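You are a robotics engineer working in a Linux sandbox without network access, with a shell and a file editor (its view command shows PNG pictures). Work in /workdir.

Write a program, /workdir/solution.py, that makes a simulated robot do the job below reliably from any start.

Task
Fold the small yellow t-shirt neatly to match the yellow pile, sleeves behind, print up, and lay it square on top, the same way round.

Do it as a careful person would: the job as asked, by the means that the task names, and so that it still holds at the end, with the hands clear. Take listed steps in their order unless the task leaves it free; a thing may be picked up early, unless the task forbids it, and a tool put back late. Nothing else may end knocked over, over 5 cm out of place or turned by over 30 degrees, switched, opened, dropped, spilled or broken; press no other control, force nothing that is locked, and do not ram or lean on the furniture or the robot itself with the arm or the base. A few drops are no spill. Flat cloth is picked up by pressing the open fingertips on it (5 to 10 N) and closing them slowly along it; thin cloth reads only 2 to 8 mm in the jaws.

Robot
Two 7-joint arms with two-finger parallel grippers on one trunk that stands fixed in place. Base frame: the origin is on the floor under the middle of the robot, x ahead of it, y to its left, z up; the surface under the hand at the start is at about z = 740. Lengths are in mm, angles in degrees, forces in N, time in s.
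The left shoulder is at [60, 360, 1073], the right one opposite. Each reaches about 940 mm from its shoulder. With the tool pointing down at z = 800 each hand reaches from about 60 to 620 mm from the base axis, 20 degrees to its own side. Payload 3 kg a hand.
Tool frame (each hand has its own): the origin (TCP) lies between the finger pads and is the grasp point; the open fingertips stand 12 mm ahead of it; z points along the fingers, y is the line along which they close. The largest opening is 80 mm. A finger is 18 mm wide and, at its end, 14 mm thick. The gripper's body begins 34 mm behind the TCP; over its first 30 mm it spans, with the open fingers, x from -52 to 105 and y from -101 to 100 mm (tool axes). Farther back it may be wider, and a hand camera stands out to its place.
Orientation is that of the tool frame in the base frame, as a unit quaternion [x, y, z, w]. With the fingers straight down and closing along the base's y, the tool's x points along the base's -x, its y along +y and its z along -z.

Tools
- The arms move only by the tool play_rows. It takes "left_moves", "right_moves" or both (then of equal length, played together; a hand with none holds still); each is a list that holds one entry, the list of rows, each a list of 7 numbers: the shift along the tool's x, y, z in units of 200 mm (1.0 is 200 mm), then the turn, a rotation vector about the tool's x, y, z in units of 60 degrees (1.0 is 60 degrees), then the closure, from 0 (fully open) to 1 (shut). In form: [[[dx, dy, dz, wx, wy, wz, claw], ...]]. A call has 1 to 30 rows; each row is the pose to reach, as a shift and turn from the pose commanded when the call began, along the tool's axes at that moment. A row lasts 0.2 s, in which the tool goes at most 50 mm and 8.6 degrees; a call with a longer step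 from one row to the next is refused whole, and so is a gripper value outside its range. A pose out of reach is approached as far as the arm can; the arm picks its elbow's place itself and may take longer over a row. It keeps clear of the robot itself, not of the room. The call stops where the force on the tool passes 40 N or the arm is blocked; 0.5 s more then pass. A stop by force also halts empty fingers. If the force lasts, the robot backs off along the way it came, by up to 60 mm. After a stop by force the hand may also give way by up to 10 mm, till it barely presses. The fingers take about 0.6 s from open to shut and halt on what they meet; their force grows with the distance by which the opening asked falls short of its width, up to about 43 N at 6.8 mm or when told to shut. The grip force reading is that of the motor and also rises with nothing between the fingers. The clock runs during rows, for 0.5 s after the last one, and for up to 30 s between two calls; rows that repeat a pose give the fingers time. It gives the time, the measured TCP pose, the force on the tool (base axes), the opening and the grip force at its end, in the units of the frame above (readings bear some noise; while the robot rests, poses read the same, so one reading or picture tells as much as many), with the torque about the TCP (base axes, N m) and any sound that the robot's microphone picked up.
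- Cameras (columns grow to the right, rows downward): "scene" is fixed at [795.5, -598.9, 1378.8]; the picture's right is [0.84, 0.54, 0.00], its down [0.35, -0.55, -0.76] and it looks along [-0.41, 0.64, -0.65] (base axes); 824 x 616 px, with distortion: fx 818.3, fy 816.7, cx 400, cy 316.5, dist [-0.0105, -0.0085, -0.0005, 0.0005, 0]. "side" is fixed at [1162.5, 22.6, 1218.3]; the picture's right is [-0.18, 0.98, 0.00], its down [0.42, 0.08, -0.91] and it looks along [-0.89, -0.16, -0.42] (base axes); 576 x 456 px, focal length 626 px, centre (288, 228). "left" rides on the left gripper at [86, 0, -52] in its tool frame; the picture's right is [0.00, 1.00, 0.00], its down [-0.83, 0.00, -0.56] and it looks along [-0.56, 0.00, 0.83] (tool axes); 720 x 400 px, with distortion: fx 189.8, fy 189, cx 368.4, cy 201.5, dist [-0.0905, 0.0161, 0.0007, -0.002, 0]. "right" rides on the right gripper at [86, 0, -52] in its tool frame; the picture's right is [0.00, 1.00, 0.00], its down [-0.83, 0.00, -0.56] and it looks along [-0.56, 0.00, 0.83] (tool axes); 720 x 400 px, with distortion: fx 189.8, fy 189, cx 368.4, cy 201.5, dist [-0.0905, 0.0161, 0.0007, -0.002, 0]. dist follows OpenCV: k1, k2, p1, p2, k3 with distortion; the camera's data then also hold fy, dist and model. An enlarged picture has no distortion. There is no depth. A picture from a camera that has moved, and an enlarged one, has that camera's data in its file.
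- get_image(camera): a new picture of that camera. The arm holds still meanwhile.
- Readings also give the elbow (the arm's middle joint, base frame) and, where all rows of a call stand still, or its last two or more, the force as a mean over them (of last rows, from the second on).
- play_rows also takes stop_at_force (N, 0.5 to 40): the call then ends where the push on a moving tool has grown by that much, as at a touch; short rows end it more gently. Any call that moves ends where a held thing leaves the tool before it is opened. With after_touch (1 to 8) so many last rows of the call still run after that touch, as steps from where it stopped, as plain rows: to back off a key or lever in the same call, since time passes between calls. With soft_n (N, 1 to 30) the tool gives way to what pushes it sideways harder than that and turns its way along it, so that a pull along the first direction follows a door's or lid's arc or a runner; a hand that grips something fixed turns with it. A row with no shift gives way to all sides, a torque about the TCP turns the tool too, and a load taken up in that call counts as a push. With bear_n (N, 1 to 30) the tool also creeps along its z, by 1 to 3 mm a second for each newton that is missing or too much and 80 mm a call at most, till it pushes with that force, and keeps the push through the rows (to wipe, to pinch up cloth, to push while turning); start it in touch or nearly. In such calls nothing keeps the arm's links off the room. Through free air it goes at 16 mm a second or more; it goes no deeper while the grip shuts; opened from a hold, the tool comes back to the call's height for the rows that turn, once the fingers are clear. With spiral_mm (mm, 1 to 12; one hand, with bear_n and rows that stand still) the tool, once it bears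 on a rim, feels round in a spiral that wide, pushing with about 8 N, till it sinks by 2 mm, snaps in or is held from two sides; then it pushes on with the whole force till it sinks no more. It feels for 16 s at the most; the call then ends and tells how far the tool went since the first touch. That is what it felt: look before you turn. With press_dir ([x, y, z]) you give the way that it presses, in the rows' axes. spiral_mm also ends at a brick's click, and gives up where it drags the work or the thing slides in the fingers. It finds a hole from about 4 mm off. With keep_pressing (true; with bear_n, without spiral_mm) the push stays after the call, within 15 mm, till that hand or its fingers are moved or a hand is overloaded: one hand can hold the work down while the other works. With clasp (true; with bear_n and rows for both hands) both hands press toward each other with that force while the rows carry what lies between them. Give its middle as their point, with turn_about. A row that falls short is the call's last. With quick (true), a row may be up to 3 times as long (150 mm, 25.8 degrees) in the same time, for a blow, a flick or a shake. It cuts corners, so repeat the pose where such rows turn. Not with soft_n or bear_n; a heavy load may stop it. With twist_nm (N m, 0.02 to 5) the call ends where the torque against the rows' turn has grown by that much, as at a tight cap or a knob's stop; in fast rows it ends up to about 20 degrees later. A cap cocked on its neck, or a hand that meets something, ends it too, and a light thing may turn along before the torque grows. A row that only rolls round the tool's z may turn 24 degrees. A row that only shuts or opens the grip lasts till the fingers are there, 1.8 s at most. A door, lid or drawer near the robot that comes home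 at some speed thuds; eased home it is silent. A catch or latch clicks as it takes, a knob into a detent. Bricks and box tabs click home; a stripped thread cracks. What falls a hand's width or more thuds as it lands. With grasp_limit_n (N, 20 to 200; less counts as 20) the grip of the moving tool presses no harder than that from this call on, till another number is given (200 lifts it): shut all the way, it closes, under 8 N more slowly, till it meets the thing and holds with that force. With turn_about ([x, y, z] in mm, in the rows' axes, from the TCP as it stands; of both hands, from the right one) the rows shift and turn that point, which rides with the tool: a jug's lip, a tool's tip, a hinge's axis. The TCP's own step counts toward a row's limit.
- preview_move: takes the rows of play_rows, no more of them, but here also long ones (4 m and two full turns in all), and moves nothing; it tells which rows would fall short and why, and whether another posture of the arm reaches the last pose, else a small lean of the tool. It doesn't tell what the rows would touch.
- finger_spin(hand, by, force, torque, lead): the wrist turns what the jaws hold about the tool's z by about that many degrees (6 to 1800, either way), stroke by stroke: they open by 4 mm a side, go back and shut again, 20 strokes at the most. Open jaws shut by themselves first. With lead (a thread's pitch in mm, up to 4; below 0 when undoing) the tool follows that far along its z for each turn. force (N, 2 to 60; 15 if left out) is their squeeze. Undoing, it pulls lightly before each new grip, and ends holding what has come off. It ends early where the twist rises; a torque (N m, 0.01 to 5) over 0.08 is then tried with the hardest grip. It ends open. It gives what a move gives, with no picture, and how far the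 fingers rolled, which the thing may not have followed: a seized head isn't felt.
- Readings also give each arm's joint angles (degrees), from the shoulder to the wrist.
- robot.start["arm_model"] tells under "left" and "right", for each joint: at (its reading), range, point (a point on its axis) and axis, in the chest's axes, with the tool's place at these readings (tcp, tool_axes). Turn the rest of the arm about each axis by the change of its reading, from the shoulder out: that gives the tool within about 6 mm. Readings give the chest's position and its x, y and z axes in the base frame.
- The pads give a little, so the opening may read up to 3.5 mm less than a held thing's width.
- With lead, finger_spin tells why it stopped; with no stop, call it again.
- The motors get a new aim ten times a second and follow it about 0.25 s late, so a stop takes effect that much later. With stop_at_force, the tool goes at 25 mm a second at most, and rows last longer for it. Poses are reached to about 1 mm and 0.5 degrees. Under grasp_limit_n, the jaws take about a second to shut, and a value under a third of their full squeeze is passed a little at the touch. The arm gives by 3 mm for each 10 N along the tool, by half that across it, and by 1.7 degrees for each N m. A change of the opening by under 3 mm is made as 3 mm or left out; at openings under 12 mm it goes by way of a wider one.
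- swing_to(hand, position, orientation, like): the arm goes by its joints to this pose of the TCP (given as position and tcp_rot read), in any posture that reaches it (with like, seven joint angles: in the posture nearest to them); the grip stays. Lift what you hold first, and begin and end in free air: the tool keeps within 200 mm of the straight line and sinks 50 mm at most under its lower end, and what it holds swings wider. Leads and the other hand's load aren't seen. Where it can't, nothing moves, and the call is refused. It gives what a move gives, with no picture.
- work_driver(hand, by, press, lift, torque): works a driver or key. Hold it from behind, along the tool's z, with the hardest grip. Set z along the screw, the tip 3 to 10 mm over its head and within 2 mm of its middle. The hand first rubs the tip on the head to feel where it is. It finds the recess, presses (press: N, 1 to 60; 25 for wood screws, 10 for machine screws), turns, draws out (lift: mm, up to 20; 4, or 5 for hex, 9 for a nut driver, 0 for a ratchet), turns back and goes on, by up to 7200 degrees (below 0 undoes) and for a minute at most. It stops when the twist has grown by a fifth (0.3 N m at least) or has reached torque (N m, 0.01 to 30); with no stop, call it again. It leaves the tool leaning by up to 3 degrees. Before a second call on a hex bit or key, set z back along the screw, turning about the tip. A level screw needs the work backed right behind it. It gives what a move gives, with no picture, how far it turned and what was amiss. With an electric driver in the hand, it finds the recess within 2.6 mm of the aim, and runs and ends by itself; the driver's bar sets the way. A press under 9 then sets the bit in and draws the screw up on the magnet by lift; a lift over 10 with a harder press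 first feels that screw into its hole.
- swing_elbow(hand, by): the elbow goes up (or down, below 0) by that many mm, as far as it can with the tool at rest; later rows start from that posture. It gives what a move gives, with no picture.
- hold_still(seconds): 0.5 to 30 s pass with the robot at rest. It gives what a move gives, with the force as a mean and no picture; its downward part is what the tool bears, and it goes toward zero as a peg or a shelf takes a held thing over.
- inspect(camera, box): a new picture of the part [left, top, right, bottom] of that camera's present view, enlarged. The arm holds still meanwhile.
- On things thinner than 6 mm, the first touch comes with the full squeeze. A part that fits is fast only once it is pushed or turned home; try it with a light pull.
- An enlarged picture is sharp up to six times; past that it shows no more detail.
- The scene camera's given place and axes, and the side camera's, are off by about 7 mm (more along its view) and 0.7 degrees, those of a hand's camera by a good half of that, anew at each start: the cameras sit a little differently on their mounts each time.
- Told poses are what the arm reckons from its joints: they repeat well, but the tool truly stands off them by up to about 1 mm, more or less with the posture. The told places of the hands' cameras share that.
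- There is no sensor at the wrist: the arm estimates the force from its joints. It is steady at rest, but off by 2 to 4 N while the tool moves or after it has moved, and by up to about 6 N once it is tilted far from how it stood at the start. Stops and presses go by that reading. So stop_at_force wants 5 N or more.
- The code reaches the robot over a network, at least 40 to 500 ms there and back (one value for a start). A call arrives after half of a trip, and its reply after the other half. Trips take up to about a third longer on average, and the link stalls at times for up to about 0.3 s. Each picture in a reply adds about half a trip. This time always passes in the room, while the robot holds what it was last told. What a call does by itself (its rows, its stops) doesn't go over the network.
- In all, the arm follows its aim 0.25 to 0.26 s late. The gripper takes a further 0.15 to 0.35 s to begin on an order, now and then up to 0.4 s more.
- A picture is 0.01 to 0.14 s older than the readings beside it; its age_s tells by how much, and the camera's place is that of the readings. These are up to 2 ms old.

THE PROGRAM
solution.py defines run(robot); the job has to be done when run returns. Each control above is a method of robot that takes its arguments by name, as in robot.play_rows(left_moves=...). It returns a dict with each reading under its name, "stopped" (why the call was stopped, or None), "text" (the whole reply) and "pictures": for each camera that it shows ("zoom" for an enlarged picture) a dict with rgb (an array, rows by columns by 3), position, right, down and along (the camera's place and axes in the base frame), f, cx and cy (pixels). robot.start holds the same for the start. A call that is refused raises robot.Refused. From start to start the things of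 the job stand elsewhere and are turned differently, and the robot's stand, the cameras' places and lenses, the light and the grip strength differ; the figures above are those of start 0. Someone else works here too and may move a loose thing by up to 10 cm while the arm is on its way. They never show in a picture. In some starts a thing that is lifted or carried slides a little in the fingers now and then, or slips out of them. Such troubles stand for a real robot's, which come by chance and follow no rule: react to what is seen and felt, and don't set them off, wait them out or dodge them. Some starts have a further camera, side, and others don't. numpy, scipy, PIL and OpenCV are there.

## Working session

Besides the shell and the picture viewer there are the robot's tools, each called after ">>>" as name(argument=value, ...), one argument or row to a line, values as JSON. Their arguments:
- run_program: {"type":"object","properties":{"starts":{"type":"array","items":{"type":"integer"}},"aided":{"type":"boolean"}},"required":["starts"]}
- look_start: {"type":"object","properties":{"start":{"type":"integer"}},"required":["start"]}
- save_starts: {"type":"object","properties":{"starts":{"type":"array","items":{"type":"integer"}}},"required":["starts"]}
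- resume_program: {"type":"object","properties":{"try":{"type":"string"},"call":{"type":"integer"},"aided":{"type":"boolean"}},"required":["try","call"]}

Start 0 reads:
t: 0.0
left_position: [549.4, 100.7, 1056.3]
left_tcp_rot: [0.0, 1.0, 0.0, 0.0]
left_wrist_force: [0.0, 0.0, 0.0]
left_moment: [0.0, 0.0, 0.0]
left_width: 80.0
left_grip_force: 0.1
left_joint angles: [21.6, 1.9, 6.4, 118.5, -0.3, 59.6, 28.1]
left_elbow: [141.9, 318.1, 1386.0]
right_position: [486.3, -331.0, 1080.9]
right_tcp_rot: [0.0, 1.0, 0.0, 0.0]
right_wrist_force: [0.0, 0.0, 0.0]
right_moment: [0.0, 0.0, 0.0]
right_width: 80.0
right_grip_force: 0.0
right_joint angles: [-0.2, -21.3, 3.8, 139.6, 1.5, 61.8, 2.6]
right_elbow: [22.2, -354.0, 1397.0]
chest position: [-0.1, 0.1, 1073.1]
chest axes: [[1.0, 0.0, 0.0], [0.0, 1.0, 0.0], [0.0, 0.0, 1.0]]
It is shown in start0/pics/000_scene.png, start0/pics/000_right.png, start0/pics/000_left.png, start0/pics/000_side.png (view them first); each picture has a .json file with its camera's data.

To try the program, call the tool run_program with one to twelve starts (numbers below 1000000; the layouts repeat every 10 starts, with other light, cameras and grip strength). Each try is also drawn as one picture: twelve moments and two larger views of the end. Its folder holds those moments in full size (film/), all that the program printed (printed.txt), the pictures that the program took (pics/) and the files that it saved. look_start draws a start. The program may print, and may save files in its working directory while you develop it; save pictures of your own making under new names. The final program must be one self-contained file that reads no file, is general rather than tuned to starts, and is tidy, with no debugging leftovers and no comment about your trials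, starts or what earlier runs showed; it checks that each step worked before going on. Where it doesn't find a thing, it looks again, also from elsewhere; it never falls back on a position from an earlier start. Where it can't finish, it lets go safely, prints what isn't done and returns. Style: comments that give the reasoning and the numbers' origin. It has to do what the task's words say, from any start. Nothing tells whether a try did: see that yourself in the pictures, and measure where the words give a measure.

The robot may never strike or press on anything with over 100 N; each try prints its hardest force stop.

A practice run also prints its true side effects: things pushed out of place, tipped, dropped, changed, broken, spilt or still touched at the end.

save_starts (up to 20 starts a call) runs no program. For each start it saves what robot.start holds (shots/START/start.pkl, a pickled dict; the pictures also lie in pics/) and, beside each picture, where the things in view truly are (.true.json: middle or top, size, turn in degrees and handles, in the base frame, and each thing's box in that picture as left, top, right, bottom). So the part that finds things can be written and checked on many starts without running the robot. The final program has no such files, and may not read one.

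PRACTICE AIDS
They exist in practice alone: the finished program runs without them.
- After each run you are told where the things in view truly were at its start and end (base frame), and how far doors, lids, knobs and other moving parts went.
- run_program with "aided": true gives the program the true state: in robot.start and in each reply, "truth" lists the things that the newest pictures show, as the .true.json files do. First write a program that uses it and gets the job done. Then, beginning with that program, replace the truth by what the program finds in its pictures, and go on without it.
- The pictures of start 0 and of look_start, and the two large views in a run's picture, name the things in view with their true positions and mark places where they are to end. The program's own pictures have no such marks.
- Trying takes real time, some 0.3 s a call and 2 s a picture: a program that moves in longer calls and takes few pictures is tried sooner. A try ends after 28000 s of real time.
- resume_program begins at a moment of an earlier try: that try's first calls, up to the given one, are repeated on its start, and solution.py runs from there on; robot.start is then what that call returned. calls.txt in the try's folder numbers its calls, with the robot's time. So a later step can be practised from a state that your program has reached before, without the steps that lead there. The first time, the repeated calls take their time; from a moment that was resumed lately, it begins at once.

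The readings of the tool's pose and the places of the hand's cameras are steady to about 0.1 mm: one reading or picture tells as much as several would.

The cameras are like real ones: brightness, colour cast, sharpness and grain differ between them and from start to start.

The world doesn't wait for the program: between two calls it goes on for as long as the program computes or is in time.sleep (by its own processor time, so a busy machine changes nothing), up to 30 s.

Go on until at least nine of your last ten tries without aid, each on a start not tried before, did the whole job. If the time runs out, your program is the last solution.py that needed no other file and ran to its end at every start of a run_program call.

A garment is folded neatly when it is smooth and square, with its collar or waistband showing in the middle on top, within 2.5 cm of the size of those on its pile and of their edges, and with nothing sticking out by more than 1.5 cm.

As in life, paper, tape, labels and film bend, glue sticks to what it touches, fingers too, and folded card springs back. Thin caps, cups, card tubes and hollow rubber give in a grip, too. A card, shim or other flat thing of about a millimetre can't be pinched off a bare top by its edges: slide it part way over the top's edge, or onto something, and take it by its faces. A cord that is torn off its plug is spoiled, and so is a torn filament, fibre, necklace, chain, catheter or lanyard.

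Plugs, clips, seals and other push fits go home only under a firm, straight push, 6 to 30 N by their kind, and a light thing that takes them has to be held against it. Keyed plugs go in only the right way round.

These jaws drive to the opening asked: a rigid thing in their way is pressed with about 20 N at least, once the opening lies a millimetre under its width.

```bash
cd /workdir; ls -laR . | head -50; cat start0/pics/*.json; nproc; free -g; python3 -V
```

```text
.:
total 16
drwxr-xr-x  4 agent agent 4096 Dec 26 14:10 .
drwxr-xr-x 22 root  root  4096 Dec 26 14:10 ..
drwxr-xr-x  2 agent agent 4096 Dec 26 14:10 pics
drwxr-xr-x  3 agent agent 4096 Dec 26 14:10 start0

./pics:
total 8
drwxr-xr-x 2 agent agent 4096 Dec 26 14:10 .
drwxr-xr-x 4 agent agent 4096 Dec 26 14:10 ..

./start0:
total 12
drwxr-xr-x 3 agent agent 4096 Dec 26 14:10 .
drwxr-xr-x 4 agent agent 4096 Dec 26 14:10 ..
drwxr-xr-x 2 agent agent 4096 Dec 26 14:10 pics

./start0/pics:
total 1816
drwxr-xr-x 2 agent agent   4096 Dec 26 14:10 .
drwxr-xr-x 3 agent agent   4096 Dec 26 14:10 ..
-rw-r--r-- 1 agent agent    271 Jan  1  1970 000_left.json
-rw-r--r-- 1 agent agent 423435 Jan  1  1970 000_left.png
-rw-r--r-- 1 agent agent    274 Jan  1  1970 000_right.json
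-rw-r--r-- 1 agent agent 405709 Jan  1  1970 000_right.png
-rw-r--r-- 1 agent agent    276 Jan  1  1970 000_scene.json
-rw-r--r-- 1 agent agent 603369 Jan  1  1970 000_scene.png
-rw-r--r-- 1 agent agent    196 Jan  1  1970 000_side.json
-rw-r--r-- 1 agent agent 391338 Jan  1  1970 000_side.png
{"position": [463.5, 100.8, 1108.2], "right": [0.0002, 1.0, 0.0008], "down": [0.8258, -0.0006, 0.5639], "along": [0.5639, 0.0005, -0.8258], "f": 189.8, "cx": 368.4, "cy": 201.5, "fy": 189.0, "dist": [-0.0905, 0.0161, 0.0007, -0.002, 0], "model": "radial", "age_s": 0.041}{"position": [399.8, -330.9, 1133.2], "right": [-0.0002, 1.0, -0.0003], "down": [0.8264, 0.0003, 0.5632], "along": [0.5632, -0.0001, -0.8264], "f": 189.8, "cx": 368.4, "cy": 201.5, "fy": 189.0, "dist": [-0.0905, 0.0161, 0.0007, -0.002, 0], "model": "radial", "age_s": 0.013}{"position": [795.5, -598.9, 1378.8], "right": [0.8389, 0.5443, 0.0], "down": [0.3544, -0.5463, -0.7589], "along": [-0.4131, 0.6367, -0.6512], "f": 818.3, "cx": 400.0, "cy": 316.5, "fy": 816.7, "dist": [-0.0105, -0.0085, -0.0005, 0.0005, 0], "model": "radial", "age_s": 0.029}{"position": [1162.5, 22.6, 1218.3], "right": [-0.1819, 0.9833, 0.0], "down": [0.4155, 0.0768, -0.9063], "along": [-0.8912, -0.1648, -0.4226], "f": 626.4, "cx": 288.0, "cy": 228.0, "age_s": 0.014}2
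               total        used        free      shared  buff/cache   available
Mem:               3           0           3           0           0           3
Swap:              0           0           0
Python 3.13.15
```

View /workdir/start0/pics/000_scene.png

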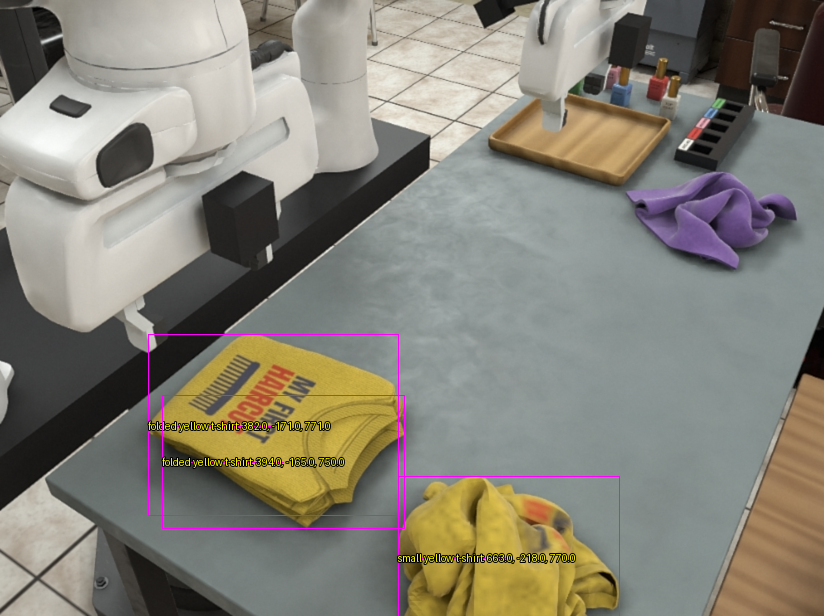

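View /workdir/start0/pics/000_right.png

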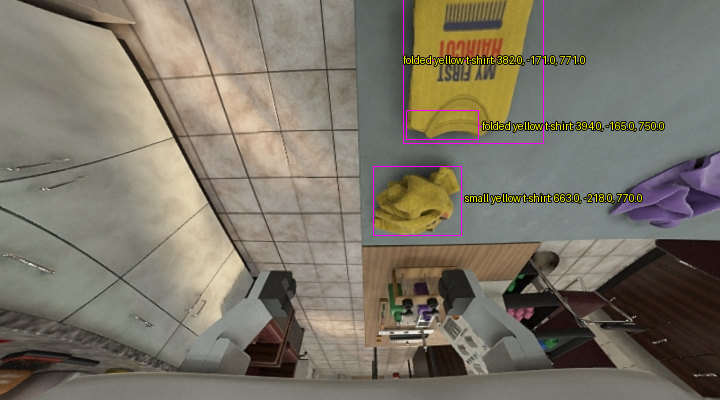

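View /workdir/start0/pics/000_left.png

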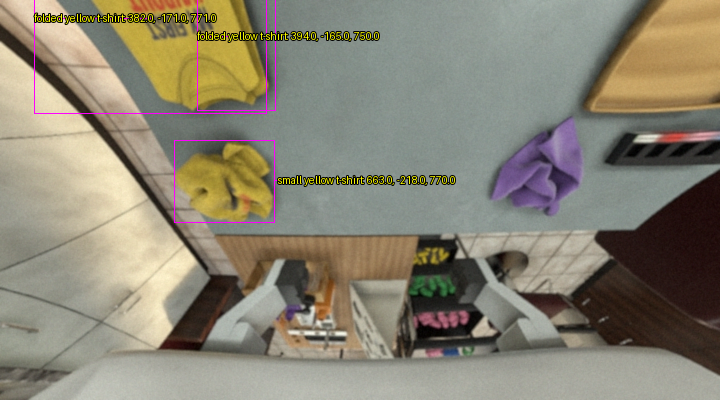

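View /workdir/start0/pics/000_side.png

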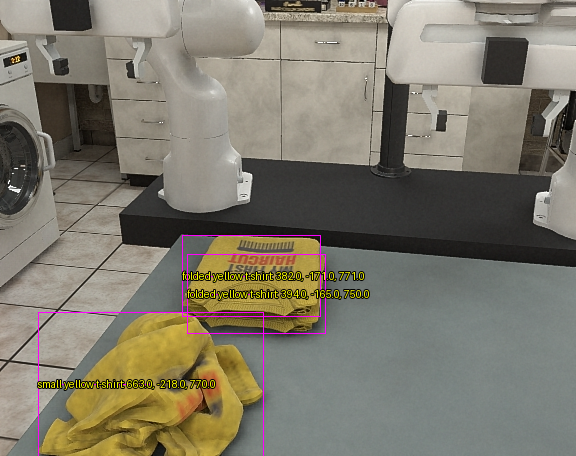

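>>> save_starts(
  starts=[0,1,2,3,4,5,6,7,8,9,10,11,12,13,14,15,16,17,18,19],
)

```text
shots/0: start.pkl, pics/000_scene.true.json, pics/000_right.true.json, pics/000_left.true.json, pics/000_side.true.json
shots/1: start.pkl, pics/000_scene.true.json, pics/000_right.true.json, pics/000_left.true.json, pics/000_side.true.json
shots/2: start.pkl, pics/000_scene.true.json, pics/000_right.true.json, pics/000_left.true.json, pics/000_side.true.json
shots/3: start.pkl, pics/000_scene.true.json, pics/000_right.true.json, pics/000_left.true.json, pics/000_side.true.json
shots/4: start.pkl, pics/000_scene.true.json, pics/000_right.true.json, pics/000_left.true.json, pics/000_side.true.json
shots/5: start.pkl, pics/000_scene.true.json, pics/000_right.true.json, pics/000_left.true.json, pics/000_side.true.json
shots/6: start.pkl, pics/000_scene.true.json, pics/000_right.true.json, pics/000_left.true.json, pics/000_side.true.json
shots/7: start.pkl, pics/000_scene.true.json, pics/000_right.true.json, pics/000_left.true.json, pics/000_side.true.json
shots/8: start.pkl, pics/000_scene.true.json, pics/000_right.true.json, pics/000_left.true.json, pics/000_side.true.json
shots/9: start.pkl, pics/000_scene.true.json, pics/000_right.true.json, pics/000_left.true.json, pics/000_side.true.json
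shots/10: start.pkl, pics/000_scene.true.json, pics/000_right.true.json, pics/000_left.true.json, pics/000_side.true.json
shots/11: start.pkl, pics/000_scene.true.json, pics/000_right.true.json, pics/000_left.true.json, pics/000_side.true.json
shots/12: start.pkl, pics/000_scene.true.json, pics/000_right.true.json, pics/000_left.true.json, pics/000_side.true.json
shots/13: start.pkl, pics/000_scene.true.json, pics/000_right.true.json, pics/000_left.true.json, pics/000_side.true.json
shots/14: start.pkl, pics/000_scene.true.json, pics/000_right.true.json, pics/000_left.true.json, pics/000_side.true.json
shots/15: start.pkl, pics/000_scene.true.json, pics/000_right.true.json, pics/000_left.true.json, pics/000_side.true.json
shots/16: start.pkl, pics/000_scene.true.json, pics/000_right.true.json, pics/000_left.true.json, pics/000_side.true.json
shots/17: start.pkl, pics/000_scene.true.json, pics/000_right.true.json, pics/000_left.true.json, pics/000_side.true.json
shots/18: start.pkl, pics/000_scene.true.json, pics/000_right.true.json, pics/000_left.true.json, pics/000_side.true.json
shots/19: start.pkl, pics/000_scene.true.json, pics/000_right.true.json, pics/000_left.true.json, pics/000_side.true.json
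```

```bash
cd /workdir; ls shots/0 shots/0/pics; cat shots/0/pics/*.true.json; python3 -c "
import pickle
s=pickle.load(open('shots/0/start.pkl','rb'))
for k,v in s.items():
    if k=='pictures':
        for c,p in v.items(): print(c,{a:(b if a!='rgb' else b.shape) for a,b in p.items()})
    else: print(k,repr(v))
"; pip list 2>/dev/null; which gcc g++ cc clang; lscpu | head -30
```

```text
shots/0:
pics
start.pkl

shots/0/pics:
000_left.json
000_left.png
000_left.true.json
000_right.json
000_right.png
000_right.true.json
000_scene.json
000_scene.png
000_scene.true.json
000_side.json
000_side.png
000_side.true.json
{"time_s": 0.0, "things": [{"name": "small yellow t-shirt", "centre": [663.0, -218.0, 770.0], "corners": [[574.0, -241.0, 773.0], [740.0, -318.0, 742.0], [744.0, -153.0, 746.0], [578.0, -136.0, 745.0]], "top_z": 841.0, "own_corners": [[629.0, -236.0, 747.0], [657.0, -237.0, 741.0], [725.0, -300.0, 741.0], [628.0, -120.0, 741.0]], "lies_open": 0.21, "neck": [704.0, -190.0, 741.0], "box": [174, 140, 274, 222]}, {"name": "folded yellow t-shirt", "centre": [382.0, -171.0, 771.0], "size": [189.0, 229.0, 21.0], "yaw": -86.0, "tilt": 0, "foot_top_z": [761.0, 782.0], "box": [34, -72, 266, 113]}, {"name": "folded yellow t-shirt", "centre": [394.0, -165.0, 750.0], "size": [189.0, 229.0, 21.0], "yaw": -88.0, "tilt": 0, "foot_top_z": [738.0, 762.0], "box": [197, -42, 275, 110]}]}{"time_s": 0.0, "things": [{"name": "small yellow t-shirt", "centre": [663.0, -218.0, 770.0], "corners": [[574.0, -241.0, 773.0], [740.0, -318.0, 742.0], [744.0, -153.0, 746.0], [578.0, -136.0, 745.0]], "top_z": 841.0, "own_corners": [[629.0, -236.0, 747.0], [657.0, -237.0, 741.0], [725.0, -300.0, 741.0], [628.0, -120.0, 741.0]], "lies_open": 0.21, "neck": [704.0, -190.0, 741.0], "box": [373, 166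, 461, 235]}, {"name": "folded yellow t-shirt", "centre": [382.0, -171.0, 771.0], "size": [189.0, 229.0, 21.0], "yaw": -86.0, "tilt": 0, "foot_top_z": [761.0, 782.0], "box": [403, -27, 543, 143]}, {"name": "folded yellow t-shirt", "centre": [394.0, -165.0, 750.0], "size": [189.0, 229.0, 21.0], "yaw": -88.0, "tilt": 0, "foot_top_z": [738.0, 762.0], "box": [406, 110, 478, 139]}]}{"time_s": 0.0, "things": [{"name": "small yellow t-shirt", "centre": [663.0, -218.0, 770.0], "corners": [[574.0, -241.0, 773.0], [740.0, -318.0, 742.0], [744.0, -153.0, 746.0], [578.0, -136.0, 745.0]], "top_z": 841.0, "own_corners": [[629.0, -236.0, 747.0], [657.0, -237.0, 741.0], [725.0, -300.0, 741.0], [628.0, -120.0, 741.0]], "lies_open": 0.21, "neck": [704.0, -190.0, 741.0], "box": [398, 476, 619, 635]}, {"name": "folded yellow t-shirt", "centre": [382.0, -171.0, 771.0], "size": [189.0, 229.0, 21.0], "yaw": -86.0, "tilt": 0, "foot_top_z": [761.0, 782.0], "box": [148, 334, 398, 515]}, {"name": "folded yellow t-shirt", "centre": [394.0, -165.0, 750.0], "size": [189.0, 229.0, 21.0], "yaw": -88.0, "tilt": 0, "foot_top_z": [738.0, 762.0], "box": [162, 395, 404, 528]}]}{"time_s": 0.0, "things": [{"name": "small yellow t-shirt", "centre": [663.0, -218.0, 770.0], "corners": [[574.0, -241.0, 773.0], [740.0, -318.0, 742.0], [744.0, -153.0, 746.0], [578.0, -136.0, 745.0]], "top_z": 841.0, "own_corners": [[629.0, -236.0, 747.0], [657.0, -237.0, 741.0], [725.0, -300.0, 741.0], [628.0, -120.0, 741.0]], "lies_open": 0.21, "neck": [704.0, -190.0, 741.0], "box": [38, 312, 263, 456]}, {"name": "folded yellow t-shirt", "centre": [382.0, -171.0, 771.0], "size": [189.0, 229.0, 21.0], "yaw": -86.0, "tilt": 0, "foot_top_z": [761.0, 782.0], "box": [182, 235, 320, 316]}, {"name": "folded yellow t-shirt", "centre": [394.0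, -165.0, 750.0], "size": [189.0, 229.0, 21.0], "yaw": -88.0, "tilt": 0, "foot_top_z": [738.0, 762.0], "box": [187, 254, 325, 333]}]}stopped None
text 't: 0.0\nleft_position: [549.4, 100.7, 1056.3]\nleft_tcp_rot: [0.0, 1.0, 0.0, 0.0]\nleft_wrist_force: [0.0, 0.0, 0.0]\nleft_moment: [0.0, 0.0, 0.0]\nleft_width: 80.0\nleft_grip_force: 0.1\nleft_joint angles: [21.6, 1.9, 6.4, 118.5, -0.3, 59.6, 28.1]\nleft_elbow: [141.9, 318.1, 1386.0]\nright_position: [486.3, -331.0, 1080.9]\nright_tcp_rot: [0.0, 1.0, 0.0, 0.0]\nright_wrist_force: [0.0, 0.0, 0.0]\nright_moment: [0.0, 0.0, 0.0]\nright_width: 80.0\nright_grip_force: 0.0\nright_joint angles: [-0.2, -21.3, 3.8, 139.6, 1.5, 61.8, 2.6]\nright_elbow: [22.2, -354.0, 1397.0]\nchest position: [-0.1, 0.1, 1073.1]\nchest axes: [[1.0, 0.0, 0.0], [0.0, 1.0, 0.0], [0.0, 0.0, 1.0]]'
t 0.0
left_position [549.4, 100.7, 1056.3]
left_tcp_rot [0.0, 1.0, 0.0, 0.0]
left_wrist_force [0.0, 0.0, 0.0]
left_moment [0.0, 0.0, 0.0]
left_width 80.0
left_grip_force 0.1
left_joint angles [21.6, 1.9, 6.4, 118.5, -0.3, 59.6, 28.1]
left_elbow [141.9, 318.1, 1386.0]
right_position [486.3, -331.0, 1080.9]
right_tcp_rot [0.0, 1.0, 0.0, 0.0]
right_wrist_force [0.0, 0.0, 0.0]
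right_moment [0.0, 0.0, 0.0]
right_width 80.0
right_grip_force 0.0
right_joint angles [-0.2, -21.3, 3.8, 139.6, 1.5, 61.8, 2.6]
right_elbow [22.2, -354.0, 1397.0]
chest position [-0.1, 0.1, 1073.1]
chest axes [[1.0, 0.0, 0.0], [0.0, 1.0, 0.0], [0.0, 0.0, 1.0]]
scene {'position': array([ 795.5, -598.9, 1378.8]), 'right': array([0.8389, 0.5443, 0.    ]), 'down': array([ 0.3544, -0.5463, -0.7589]), 'along': array([-0.4131,  0.6367, -0.6512]), 'f': 818.3, 'cx': 400.0, 'cy': 316.5, 'fy': 816.7, 'dist': array([-0.0105, -0.0085, -0.0005,  0.0005,  0.    ]), 'model': 'radial', 'age_s': 0.029, 'rgb': (616, 824, 3)}
right {'position': array([ 399.8, -330.9, 1133.2]), 'right': array([-2.e-04,  1.e+00, -3.e-04]), 'down': array([8.264e-01, 3.000e-04, 5.632e-01]), 'along': array([ 5.632e-01, -1.000e-04, -8.264e-01]), 'f': 189.8, 'cx': 368.4, 'cy': 201.5, 'fy': 189.0, 'dist': array([-0.0905,  0.0161,  0.0007, -0.002 ,  0.    ]), 'model': 'radial', 'age_s': 0.013, 'rgb': (400, 720, 3)}
left {'position': array([ 463.5,  100.8, 1108.2]), 'right': array([2.e-04, 1.e+00, 8.e-04]), 'down': array([ 8.258e-01, -6.000e-04,  5.639e-01]), 'along': array([ 5.639e-01,  5.000e-04, -8.258e-01]), 'f': 189.8, 'cx': 368.4, 'cy': 201.5, 'fy': 189.0, 'dist': array([-0.0905,  0.0161,  0.0007, -0.002 ,  0.    ]), 'model': 'radial', 'age_s': 0.041, 'rgb': (400, 720, 3)}
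side {'position': array([1162.5,   22.6, 1218.3]), 'right': array([-0.1819,  0.9833,  0.    ]), 'down': array([ 0.4155,  0.0768, -0.9063]), 'along': array([-0.8912, -0.1648, -0.4226]), 'f': 626.4, 'cx': 288.0, 'cy': 228.0, 'age_s': 0.014, 'rgb': (456, 576, 3)}
arm_model {'left': {'at': [21.58, 1.87, 6.41, 118.51, -0.26, 59.62, 28.14], 'range': [[-164.0, 164.0], [-99.0, 99.0], [-164.0, 164.0], [6.0, 174.0], [-164.0, 164.0], [-33.0, 179.0], [-209.0, 119.0]], 'point': [[60.0, 360.0, 0.0], [60.0, 360.0, 0.0], [69.6, 356.2, 315.8], [142.4, 317.5, 313.2], [471.6, 142.1, 190.2], [471.6, 142.1, 190.2], [549.3, 100.7, 83.3]], 'axis': [[0.0, 0.0, -1.0], [0.3677, 0.9299, 0.0], [-0.0303, 0.012, -0.9995], [0.4691, 0.8831, -0.0036], [-0.7611, 0.4064, 0.5055], [0.4712, 0.882, 0.0003], [-0.0003, -0.0002, 1.0]], 'slides': [False, False, False, False, False, False, False], 'tcp': [549.3, 100.7, -16.7], 'tool_axes': [[-1.0, -0.0005, -0.0003], [-0.0005, 1.0, 0.0002], [0.0003, 0.0002, -1.0]]}, 'right': {'at': [-0.23, -21.32, 3.83, 139.56, 1.55, 61.76, 2.58], 'range': [[-164.0, 164.0], [-99.0, 99.0], [-164.0, 164.0], [6.0, 174.0], [-164.0, 164.0], [-33.0, 179.0], [-209.0, 119.0]], 'point': [[60.0, -360.0, 0.0], [60.0, -360.0, 0.0], [-54.9, -359.5, 294.4], [21.8, -354.3, 324.3], [398.6, -335.0, 215.0], [398.6, -335.0, 215.0], [486.4, -331.1, 108.0]], 'axis': [[0.0, 0.0, 1.0], [0.0041, 1.0, 0.0], [-0.3635, 0.0015, 0.9316], [-0.0582, 0.998, -0.0243], [0.8798, 0.0398, -0.4737], [-0.0455, 0.999, -0.0005], [-0.0006, -0.0006, -1.0]], 'slides': [False, False, False, False, False, False, False], 'tcp': [486.4, -331.1, 8.0], 'tool_axes': [[-1.0, -0.0004, 0.0006], [-0.0004, 1.0, -0.0006], [-0.0006, -0.0006, -1.0]]}}which: no gcc in (/usr/local/sbin:/usr/local/bin:/usr/sbin:/usr/bin:/sbin:/bin)
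which: no g++ in (/usr/local/sbin:/usr/local/bin:/usr/sbin:/usr/bin:/sbin:/bin)
which: no cc in (/usr/local/sbin:/usr/local/bin:/usr/sbin:/usr/bin:/sbin:/bin)
which: no clang in (/usr/local/sbin:/usr/local/bin:/usr/sbin:/usr/bin:/sbin:/bin)
bash: lscpu: command not found
```

```bash
cd /workdir; mkdir -p w; python3 -c "
import pickle,cv2,numpy as np
for cam,sz in (('scene',(412,308)),('side',(412,308)),('left',(480,267)),('right',(480,267))):
    ims=[]
    for i in range(20):
        s=pickle.load(open(f'shots/{i}/start.pkl','rb'))
        im=cv2.resize(s['pictures'][cam]['rgb'],sz,interpolation=cv2.INTER_AREA)[...,::-1].copy() if cam in s['pictures'] else np.zeros((sz[1],sz[0],3),np.uint8)
        cv2.putText(im,str(i),(5,25),0,0.8,(0,0,255),2)
        ims.append(im)
    cv2.imwrite(f'w/m_{cam}.png',np.vstack([np.hstack(ims[r*4:r*4+4]) for r in range(5)]))
"
```

```text
(no output)
```

View /workdir/w/m_scene.png

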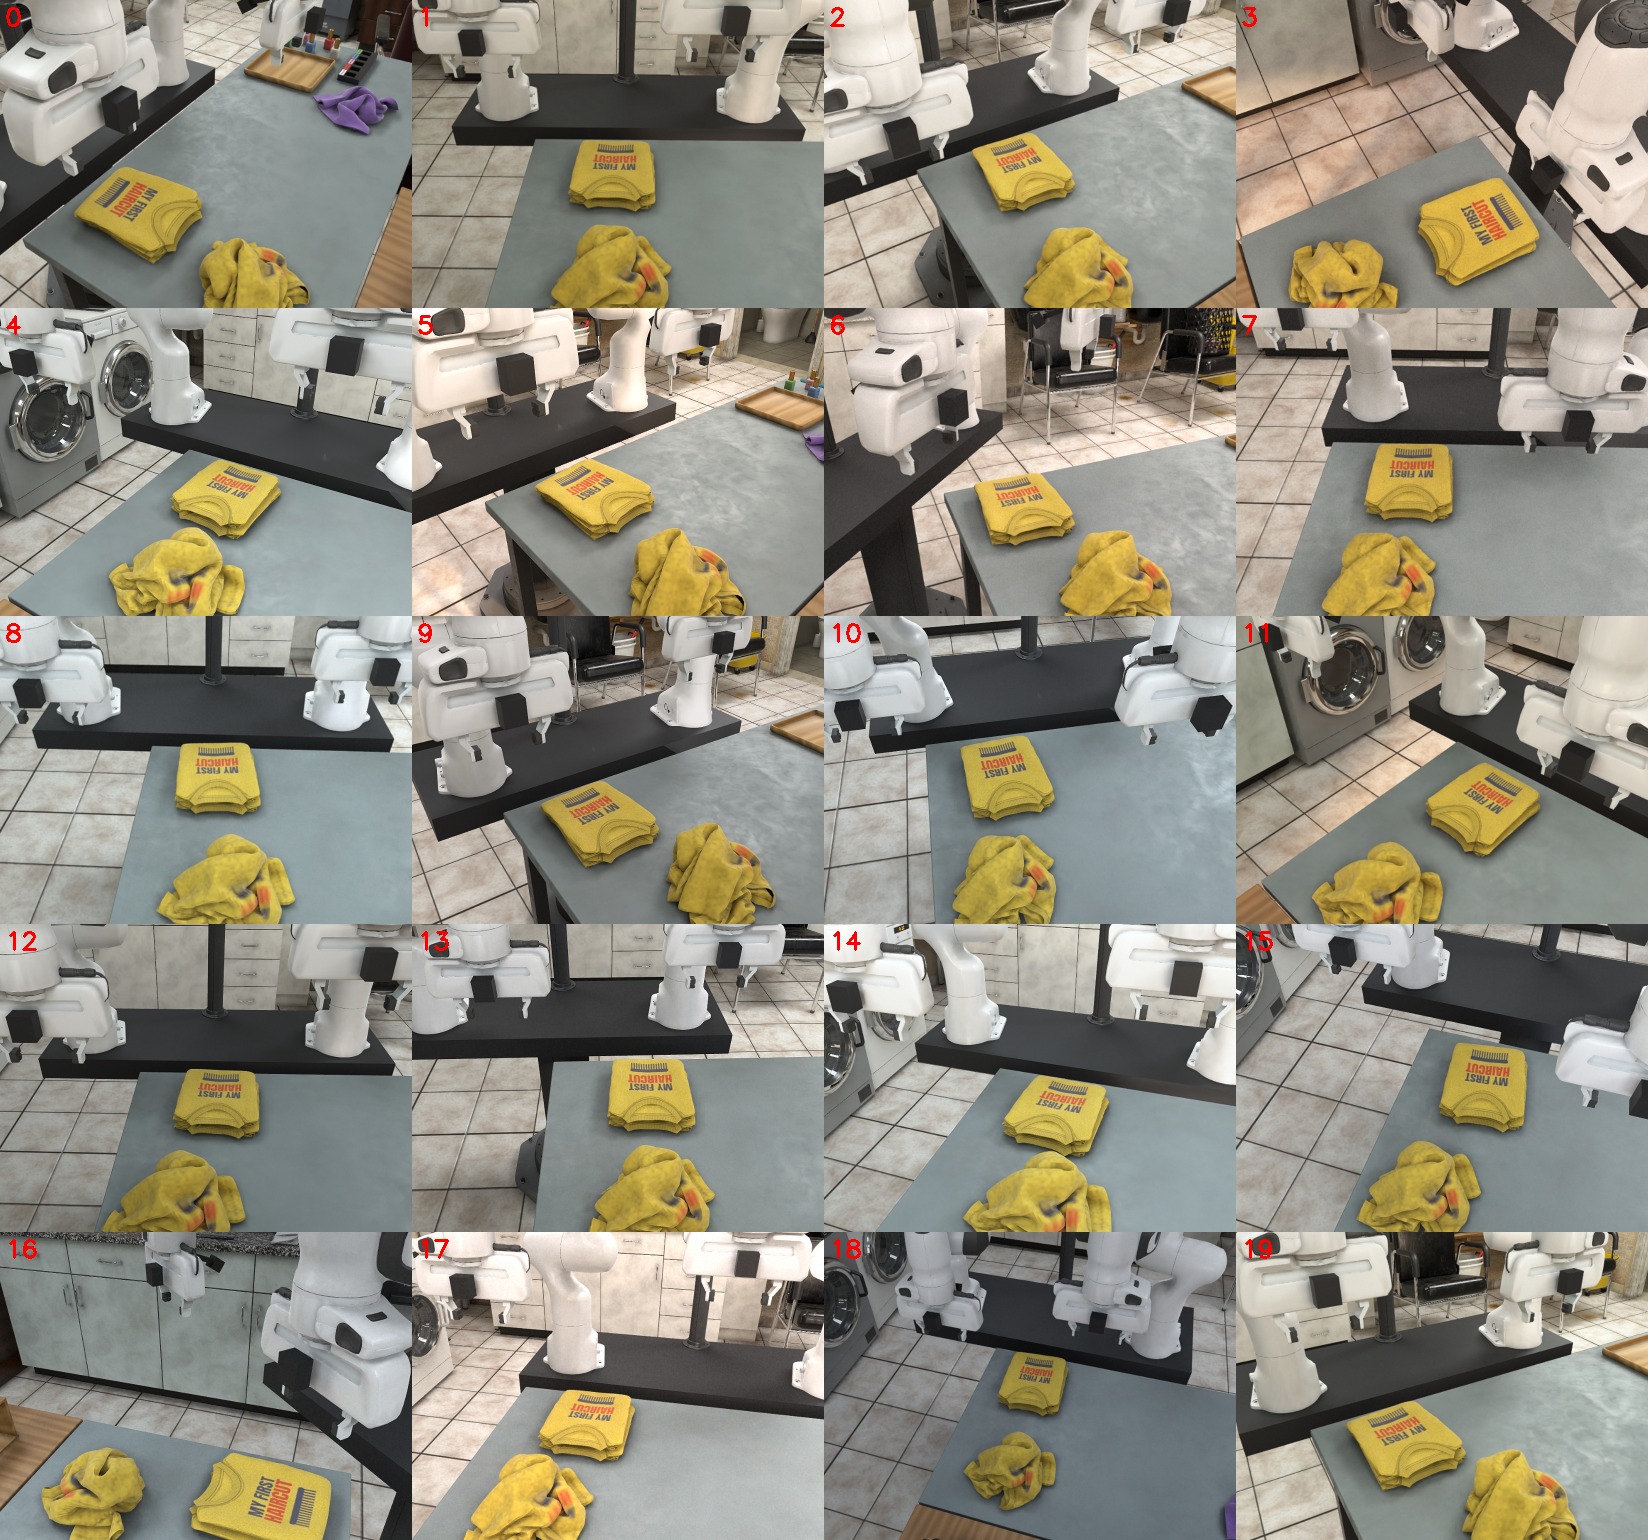

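View /workdir/w/m_left.png

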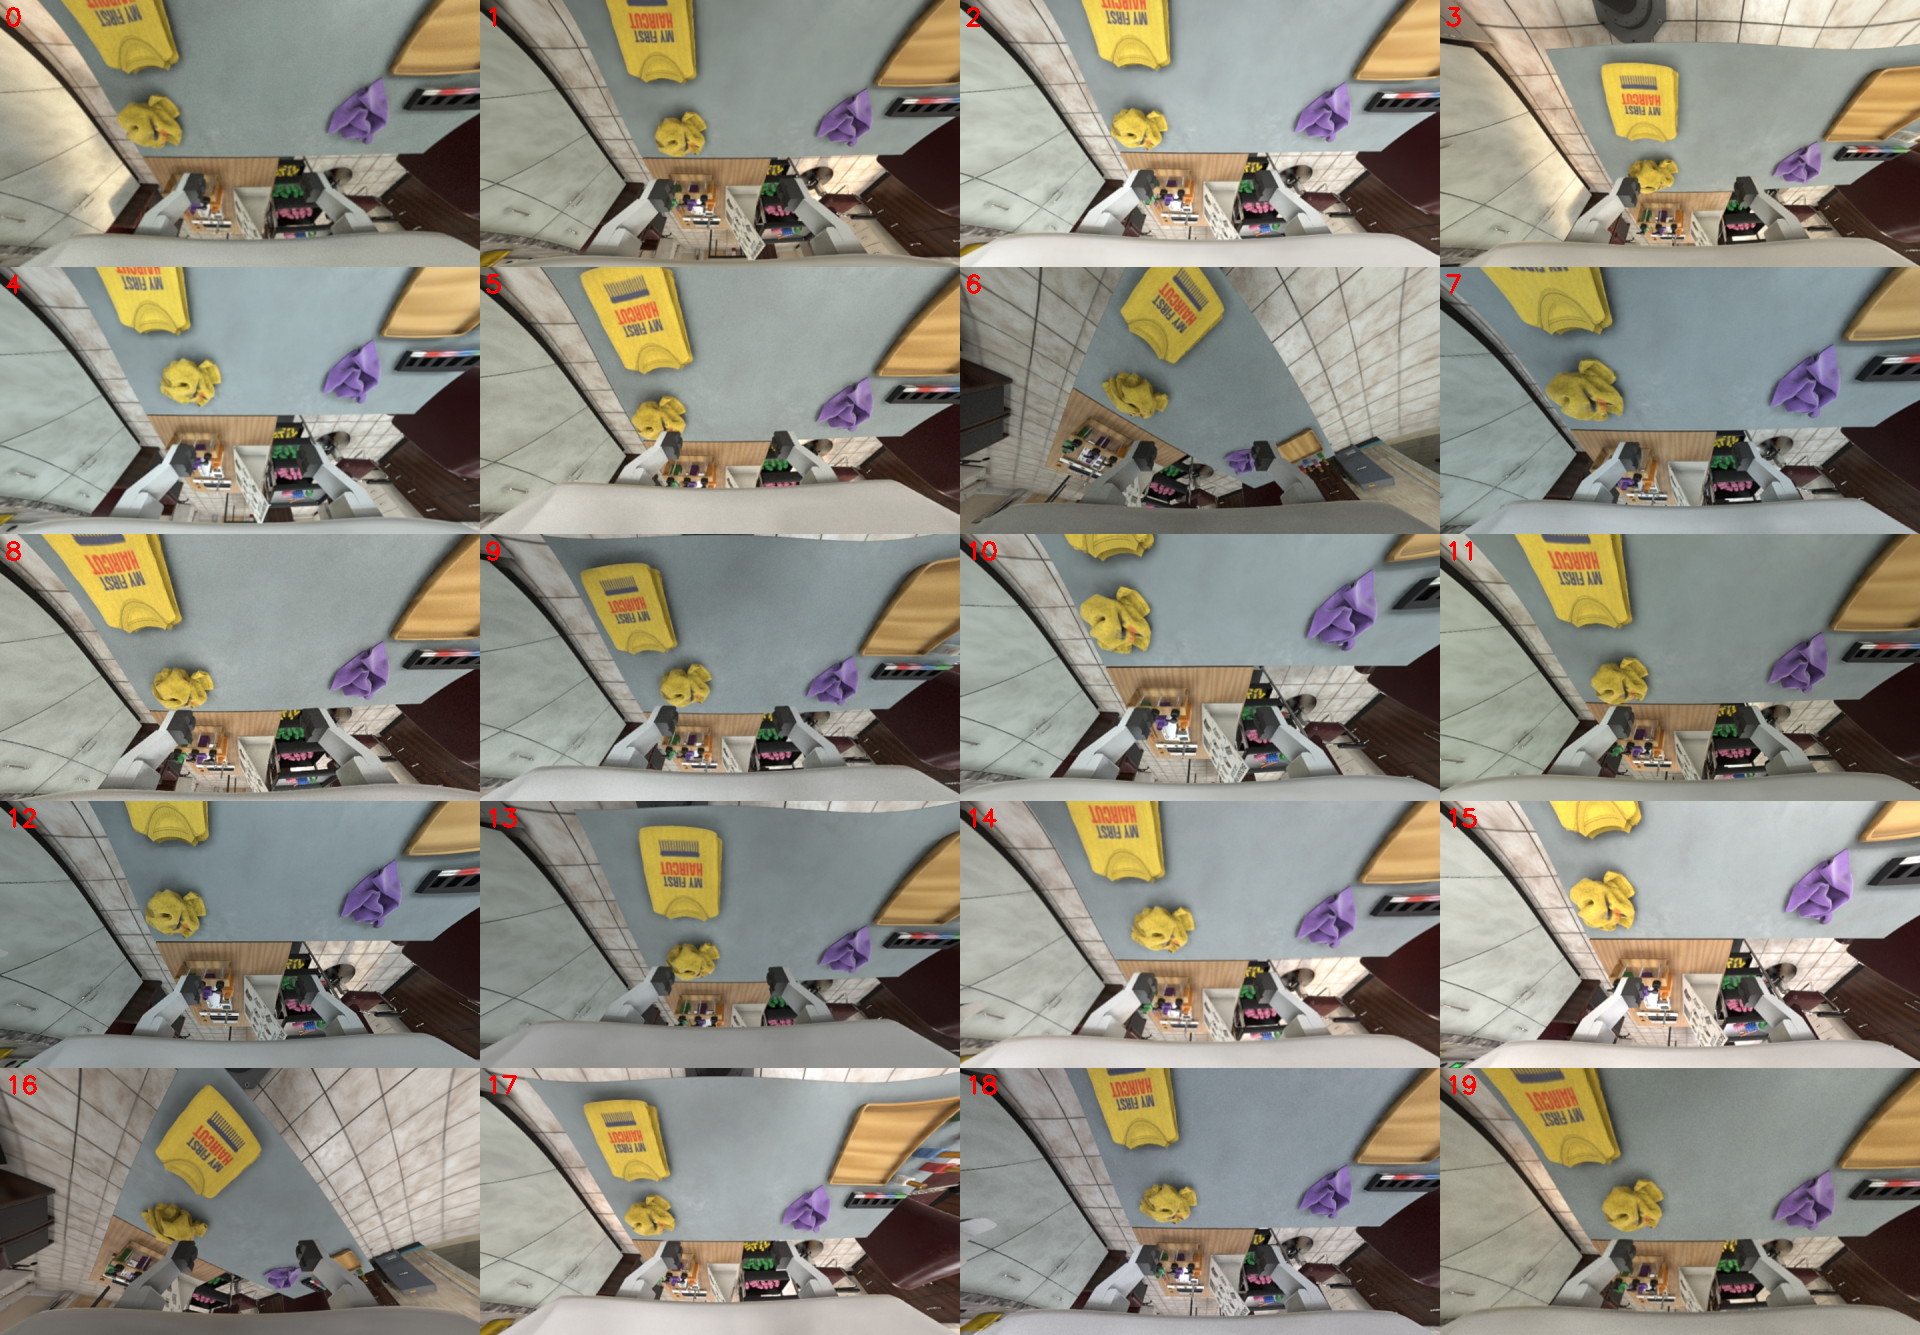

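```bash
cd /workdir; python3 -c "
import pickle,json,glob
for i in range(20):
    s=pickle.load(open(f'shots/{i}/start.pkl','rb'))
    T={}
    for f in glob.glob(f'shots/{i}/pics/*.true.json'):
        for t in json.load(open(f))['things']:
            t.pop('box',0); T[t['name']+str(t['centre'])]=t
    print('==',i,s['left_position'],s['left_tcp_rot'],s['right_position'], len(s['pictures']),s['pictures']['scene']['position'],s['pictures'].get('side',{}).get('position'))
    print('   ',[(t['centre'],t.get('yaw'),t.get('neck')) for k,t in sorted(T.items())])
"; python3 -c "import mujoco; print(mujoco.__version__)"
```

```text
== 0 [549.4, 100.7, 1056.3] [0.0, 1.0, 0.0, 0.0] [486.3, -331.0, 1080.9] 4 [ 795.5 -598.9 1378.8] [1162.5   22.6 1218.3]
    [([382.0, -171.0, 771.0], -86.0, None), ([394.0, -165.0, 750.0], -88.0, None), ([663.0, -218.0, 770.0], None, [704.0, -190.0, 741.0])]
== 1 [510.2, 129.3, 1088.5] [-0.002, 1.0, -0.002, 0.0] [465.5, -265.0, 1038.4] 4 [1122.4  -44.8 1319.3] [ 772.7  530.7 1196.4]
    [([388.0, -41.0, 771.0], -93.0, None), ([398.0, -41.0, 750.0], -96.0, None), ([699.0, -44.0, 770.0], None, [740.0, -16.0, 741.0])]
== 2 [526.4, 189.0, 1090.3] [0.0, 1.0, 0.0, 0.0] [576.3, -289.7, 1046.8] 4 [1019.5 -364.1 1386.3] [1004.4  449.1 1185.1]
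    [([371.0, 6.0, 771.0], -95.0, None), ([381.0, 4.0, 750.0], -98.0, None), ([692.0, -66.0, 770.0], None, [741.0, -57.0, 741.0])]
== 3 [381.8, 345.6, 1034.4] [-0.001, 1.0, -0.001, 0.001] [408.6, -42.7, 1051.9] 4 [ 705.8  542.5 1522.7] [1171.4  447.9 1135.2]
    [([423.0, 229.0, 771.0], -94.0, None), ([433.0, 228.0, 750.0], -97.0, None), ([719.0, 203.0, 771.0], None, [765.0, 221.0, 741.0])]
== 4 [555.6, 243.8, 1101.4] [0.0, 1.0, 0.0, 0.001] [614.1, -236.0, 1034.2] 4 [1072.3  333.2 1299.7] [1152.9 -250.4 1217.8]
    [([952.0, -71.0, 816.0], 0.0, None), ([388.0, 2.0, 771.0], -94.0, None), ([398.0, 1.0, 750.0], -96.0, None), ([662.0, 44.0, 770.0], None, [710.0, 56.0, 741.0])]
== 5 [503.1, 128.5, 1030.7] [-0.001, 1.0, 0.0, 0.0] [588.3, -310.8, 1075.4] 4 [1023.1 -515.  1286.2] [1531.   324.  1125.5]
    [([430.0, -63.0, 771.0], -84.0, None), ([441.0, -54.0, 750.0], -86.0, None), ([731.0, -117.0, 770.0], None, [772.0, -89.0, 741.0])]
== 6 [574.0, 28.6, 1083.0] [0.002, 1.0, 0.001, 0.0] [478.3, -361.2, 1044.6] 4 [ 785.2 -763.6 1283.8] [1192.  -277.2 1225. ]
    [([472.0, -56.0, 771.0], -139.0, None), ([478.0, -64.0, 750.0], -142.0, None), ([721.0, -224.0, 770.0], None, [765.0, -246.0, 741.0])]
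== 7 [561.0, 15.1, 1008.1] [0.0, 1.0, 0.0, 0.0] [355.6, -417.6, 1071.1] 4 [1077.7 -165.8 1406.6] [ 903.2 -773.8 1178. ]
    [([375.0, -236.0, 771.0], -91.0, None), ([385.0, -234.0, 750.0], -93.0, None), ([644.0, 378.0, 761.0], None, None), ([659.0, -272.0, 770.0], None, [695.0, -237.0, 741.0])]
== 8 [461.3, 275.1, 1026.8] [0.0, 1.0, 0.0, 0.0] [541.6, -247.0, 1021.1] 4 [1112.5   41.2 1382.9] [ 925.9 -569.2 1125.7]
    [([359.0, 22.0, 771.0], -87.0, None), ([369.0, 27.0, 750.0], -90.0, None), ([678.0, 50.0, 770.0], None, [727.0, 59.0, 741.0])]
== 9 [407.8, 47.9, 1048.6] [0.001, 1.0, 0.001, 0.0] [475.5, -392.0, 1037.4] 4 [ 993.  -556.7 1310. ] [1094.8  194.1 1144.6]
    [([383.0, -195.0, 771.0], -87.0, None), ([394.0, -189.0, 750.0], -90.0, None), ([644.0, -107.0, 771.0], None, [685.0, -79.0, 741.0])]
== 10 [646.9, 43.3, 1086.1] [-0.001, 1.0, 0.0, 0.001] [499.8, -405.9, 1032.6] 4 [1039.4 -257.9 1465. ] [1268.  -936.  1180.3]
    [([952.0, -146.0, 816.0], 0.0, None), ([952.0, -71.0, 816.0], 0.0, None), ([382.0, -171.0, 771.0], -86.0, None), ([394.0, -165.0, 750.0], -88.0, None), ([663.0, -218.0, 770.0], None, [704.0, -190.0, 741.0])]
== 11 [493.6, 181.8, 1034.3] [0.0, 1.0, 0.0, 0.0] [565.8, -366.1, 1061.8] 4 [ 938.3  319.1 1419.5] [1241.5 -290.4 1100.6]
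    [([388.0, -41.0, 771.0], -93.0, None), ([398.0, -41.0, 750.0], -96.0, None), ([699.0, -44.0, 770.0], None, [740.0, -16.0, 741.0])]
== 12 [604.8, 190.0, 1097.9] [-0.001, 1.0, 0.0, 0.0] [635.3, -251.5, 1023.2] 4 [1155.7  -13.7 1315.3] [ 198.2  548.7 1191.1]
    [([952.0, -71.0, 816.0], 0.0, None), ([952.0, 4.0, 816.0], 0.0, None), ([952.0, 79.0, 816.0], 0.0, None), ([371.0, 6.0, 771.0], -95.0, None), ([692.0, -65.0, 770.0], None, [741.0, -56.0, 741.0])]
== 13 [448.2, 331.2, 1040.8] [0.0, 1.0, 0.0, 0.001] [480.9, -63.8, 1003.2] 4 [1143.1  111.8 1364.9] [1476.2 -373.1 1163.3]
    [([423.0, 229.0, 771.0], -94.0, None), ([433.0, 228.0, 750.0], -97.0, None), ([719.0, 203.0, 771.0], None, [765.0, 222.0, 741.0])]
== 14 [523.3, 198.2, 1062.7] [0.001, 1.0, 0.001, -0.001] [635.1, -223.3, 1034.8] 4 [1100.   175.6 1289.8] [ 261.1 -606.8 1189. ]
    [([952.0, -71.0, 816.0], 0.0, None), ([952.0, 4.0, 816.0], 0.0, None), ([388.0, 2.0, 771.0], -94.0, None), ([398.0, 1.0, 750.0], -96.0, None), ([662.0, 44.0, 770.0], None, [710.0, 56.0, 741.0])]
== 15 [679.4, 149.3, 1082.3] [0.0, 1.0, 0.0, 0.001] [504.4, -295.5, 1068.2] 4 [1038.4   14.7 1497.9] [ 972.1 -665.5 1075.6]
    [([1002.0, -46.0, 816.0], 0.0, None), ([1002.0, 29.0, 816.0], 0.0, None), ([430.0, -63.0, 771.0], -84.0, None), ([441.0, -54.0, 750.0], -86.0, None), ([731.0, -117.0, 770.0], None, [772.0, -89.0, 741.0])]
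== 16 [483.6, 38.9, 1028.5] [0.0, 1.0, 0.0, 0.0] [476.9, -395.3, 1017.3] 4 [ 795.6  345.3 1327.2] [1160.2 -418.2 1145. ]
    [([870.0, -476.0, 816.0], -45.0, None), ([472.0, -56.0, 771.0], -139.0, None), ([478.0, -64.0, 750.0], -142.0, None), ([721.0, -224.0, 770.0], None, [765.0, -246.0, 741.0])]
== 17 [408.5, 40.4, 1084.4] [0.0, 1.0, 0.0, 0.0] [475.7, -411.1, 1037.8] 4 [1159.2  -38.5 1302.7] [1451.4 -743.6 1097.6]
    [([375.0, -236.0, 771.0], -91.0, None), ([385.0, -234.0, 750.0], -93.0, None), ([659.0, -272.0, 770.0], None, [695.0, -237.0, 741.0])]
== 18 [489.9, 198.6, 1096.1] [0.0, 1.0, 0.0, 0.0] [516.6, -165.3, 1039.7] 4 [1213.7  249.8 1687.3] [ 986.7 -476.1 1079.1]
    [([359.0, 22.0, 771.0], -87.0, None), ([369.0, 27.0, 750.0], -90.0, None), ([678.0, 50.0, 770.0], None, [727.0, 59.0, 741.0])]
== 19 [480.8, 65.1, 1023.2] [0.0, 1.0, 0.0, 0.0] [456.2, -331.6, 1064.3] 4 [1021.6 -451.9 1280.8] [ 253.4 -752.  1047.9]
    [([383.0, -195.0, 771.0], -87.0, None), ([394.0, -189.0, 750.0], -90.0, None), ([644.0, -107.0, 771.0], None, [685.0, -79.0, 741.0])]
3.10.0
```

```bash
cd /workdir; mkdir -p dev; cat > dev/base0.py <<'EOF'
import numpy as np, cv2, time, pickle
from scipy.spatial.transform import Rotation as Rot, Slerp

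DOWN = np.diag([-1.0, 1.0, -1.0])
def Rz(a): return Rot.from_euler('z', a, degrees=True).as_matrix()
def Ry(a): return Rot.from_euler('y', a, degrees=True).as_matrix()
def Rx(a): return Rot.from_euler('x', a, degrees=True).as_matrix()
def ori(yaw=0, pitch=0, roll=0):
    """yaw about z; pitch>0 tilts the fingers forward (+x before yaw); roll>0 tilts them to +y."""
    return Rz(yaw) @ Ry(-pitch) @ Rx(roll) @ DOWN

class Bot:
    def __init__(s, robot):
        s.r = robot; s.last = robot.start; s.p = {}; s.R = {}; s.claw = {}
        s.t0 = time.time()
        for h in ('left', 'right'):
            s.sync(h); s.claw[h] = 1.0 if s.last[h + '_width'] < 15 else 1 - s.last[h + '_width'] / 80
            s.claw[h] = float(np.clip(s.claw[h], 0, 1))
    def sync(s, h):
        s.p[h] = np.array(s.last[h + '_position'], float)
        s.R[h] = Rot.from_quat(s.last[h + '_tcp_rot']).as_matrix()
    def rows(s, h, path):
        return [[*(s.R[h].T @ (p - s.p[h]) / 200), *(Rot.from_matrix(s.R[h].T @ R).as_rotvec(degrees=True) / 60), float(c)] for p, R, c in path]
    def play(s, paths, **kw):
        n = len(next(iter(paths.values())))
        for i in range(0, n, 30):
            a = {h + '_moves': [[[float(v) for v in r] for r in s.rows(h, pa[i:i + 30])]] for h, pa in paths.items()}
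            t = time.time(); t1 = s.last['t']
            s.last = s.r.play_rows(**a, **kw)
            for h, pa in paths.items():
                p, R, c = pa[i:i + 30][-1]
                s.p[h], s.R[h], s.claw[h] = np.array(p, float), R, c
                if s.last['stopped'] or 'bear_n' in kw or np.linalg.norm(s.last[h + '_position'] - s.p[h]) > 6:
                    print('  resync', h, np.round(s.p[h]), s.last[h + '_position']); s.sync(h)
            print('t=%.1f (+%.1f) real %.1f' % (s.last['t'], s.last['t'] - t1, time.time() - t), s.last['stopped'], [(h, s.last[h + '_position'], s.last[h + '_width'], s.last[h + '_wrist_force']) for h in paths], flush=True)
            if s.last['stopped']: break
        return s.last
    def move(s, step=40, turn=8, hold=0, n=None, kw={}, **goals):
        """goals: hand=(p,R,claw) or list of those (waypoints); None keeps."""
        goals = {h: g if isinstance(g, list) else [g] for h, g in goals.items()}
        cur = {h: (s.p[h], s.R[h], s.claw[h]) for h in goals}
        paths = {h: [] for h in goals}
        for k in range(len(next(iter(goals.values())))):
            nxt = {}; m = 1
            for h, g in goals.items():
                g = tuple(g[k]) + (None,) * (3 - len(g[k]))
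                nxt[h] = tuple(c if v is None else v for v, c in zip(g, cur[h]))
                m = max(m, np.linalg.norm(np.array(nxt[h][0]) - cur[h][0]) / step, np.degrees(Rot.from_matrix(cur[h][1].T @ nxt[h][1]).magnitude()) / turn)
            m = n or int(np.ceil(m))
            for h in goals:
                (p0, R0, c0), (p1, R1, c1) = cur[h], nxt[h]
                w = Rot.from_matrix(R0.T @ R1).as_rotvec()
                for i in range(1, m + 1):
                    u = i / m
                    paths[h].append((p0 + u * (np.array(p1) - p0), R0 @ Rot.from_rotvec(u * w).as_matrix(), c0 + u * (c1 - c0)))
                cur[h] = (np.array(p1, float), R1, c1)
        for h in goals: paths[h] += [paths[h][-1]] * hold
        return s.play(paths, **kw)
    def pic(s, cam, box=None):
        t = time.time()
        r = s.r.get_image(camera=cam) if box is None else s.r.inspect(camera=cam, box=box)
        p = r['pictures'][cam if box is None else 'zoom']
        print('pic', cam, box, p['rgb'].shape, 'real %.1f' % (time.time() - t), flush=True)
        for th in r.get('truth', []) or []:
            if 'small' in th['name']: print('   truth', {k: v for k, v in th.items() if k not in ('name', 'box')})
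        return p
EOF
cat > dev/e1.py <<'EOF'
def run(robot):
    b = Bot(robot)
    print(robot.start.get('truth'))
    r = b.move(left=((560, 200, 1200), ori(0, -25)), right=((560, -220, 1150), ori(0, -25)))
    print(r['text']); print({k: type(v) for k, v in r.items()})
    b.pic('left'); b.pic('right')
    p = b.pic('right', [260, 60, 460, 340]); print({k: v for k, v in p.items() if k != 'rgb'})
    p = b.pic('right', [0, 0, 720, 400]); print({k: v for k, v in p.items() if k != 'rgb'})
    b.move(right=((640, -230, 900), ori(0)))
    b.move(right=((640, -230, 790), ori(0)), step=20)
    b.move(right=(None, None, 1), hold=4)
    b.move(right=[((640, -230, 1150),), ((600, 0, 1250),)], left=[((560, 350, 1200),)] * 2)
    b.pic('scene'); b.pic('side'); b.pic('left')
EOF
cat dev/base0.py dev/e1.py > solution.py
```

```text
(no output)
```

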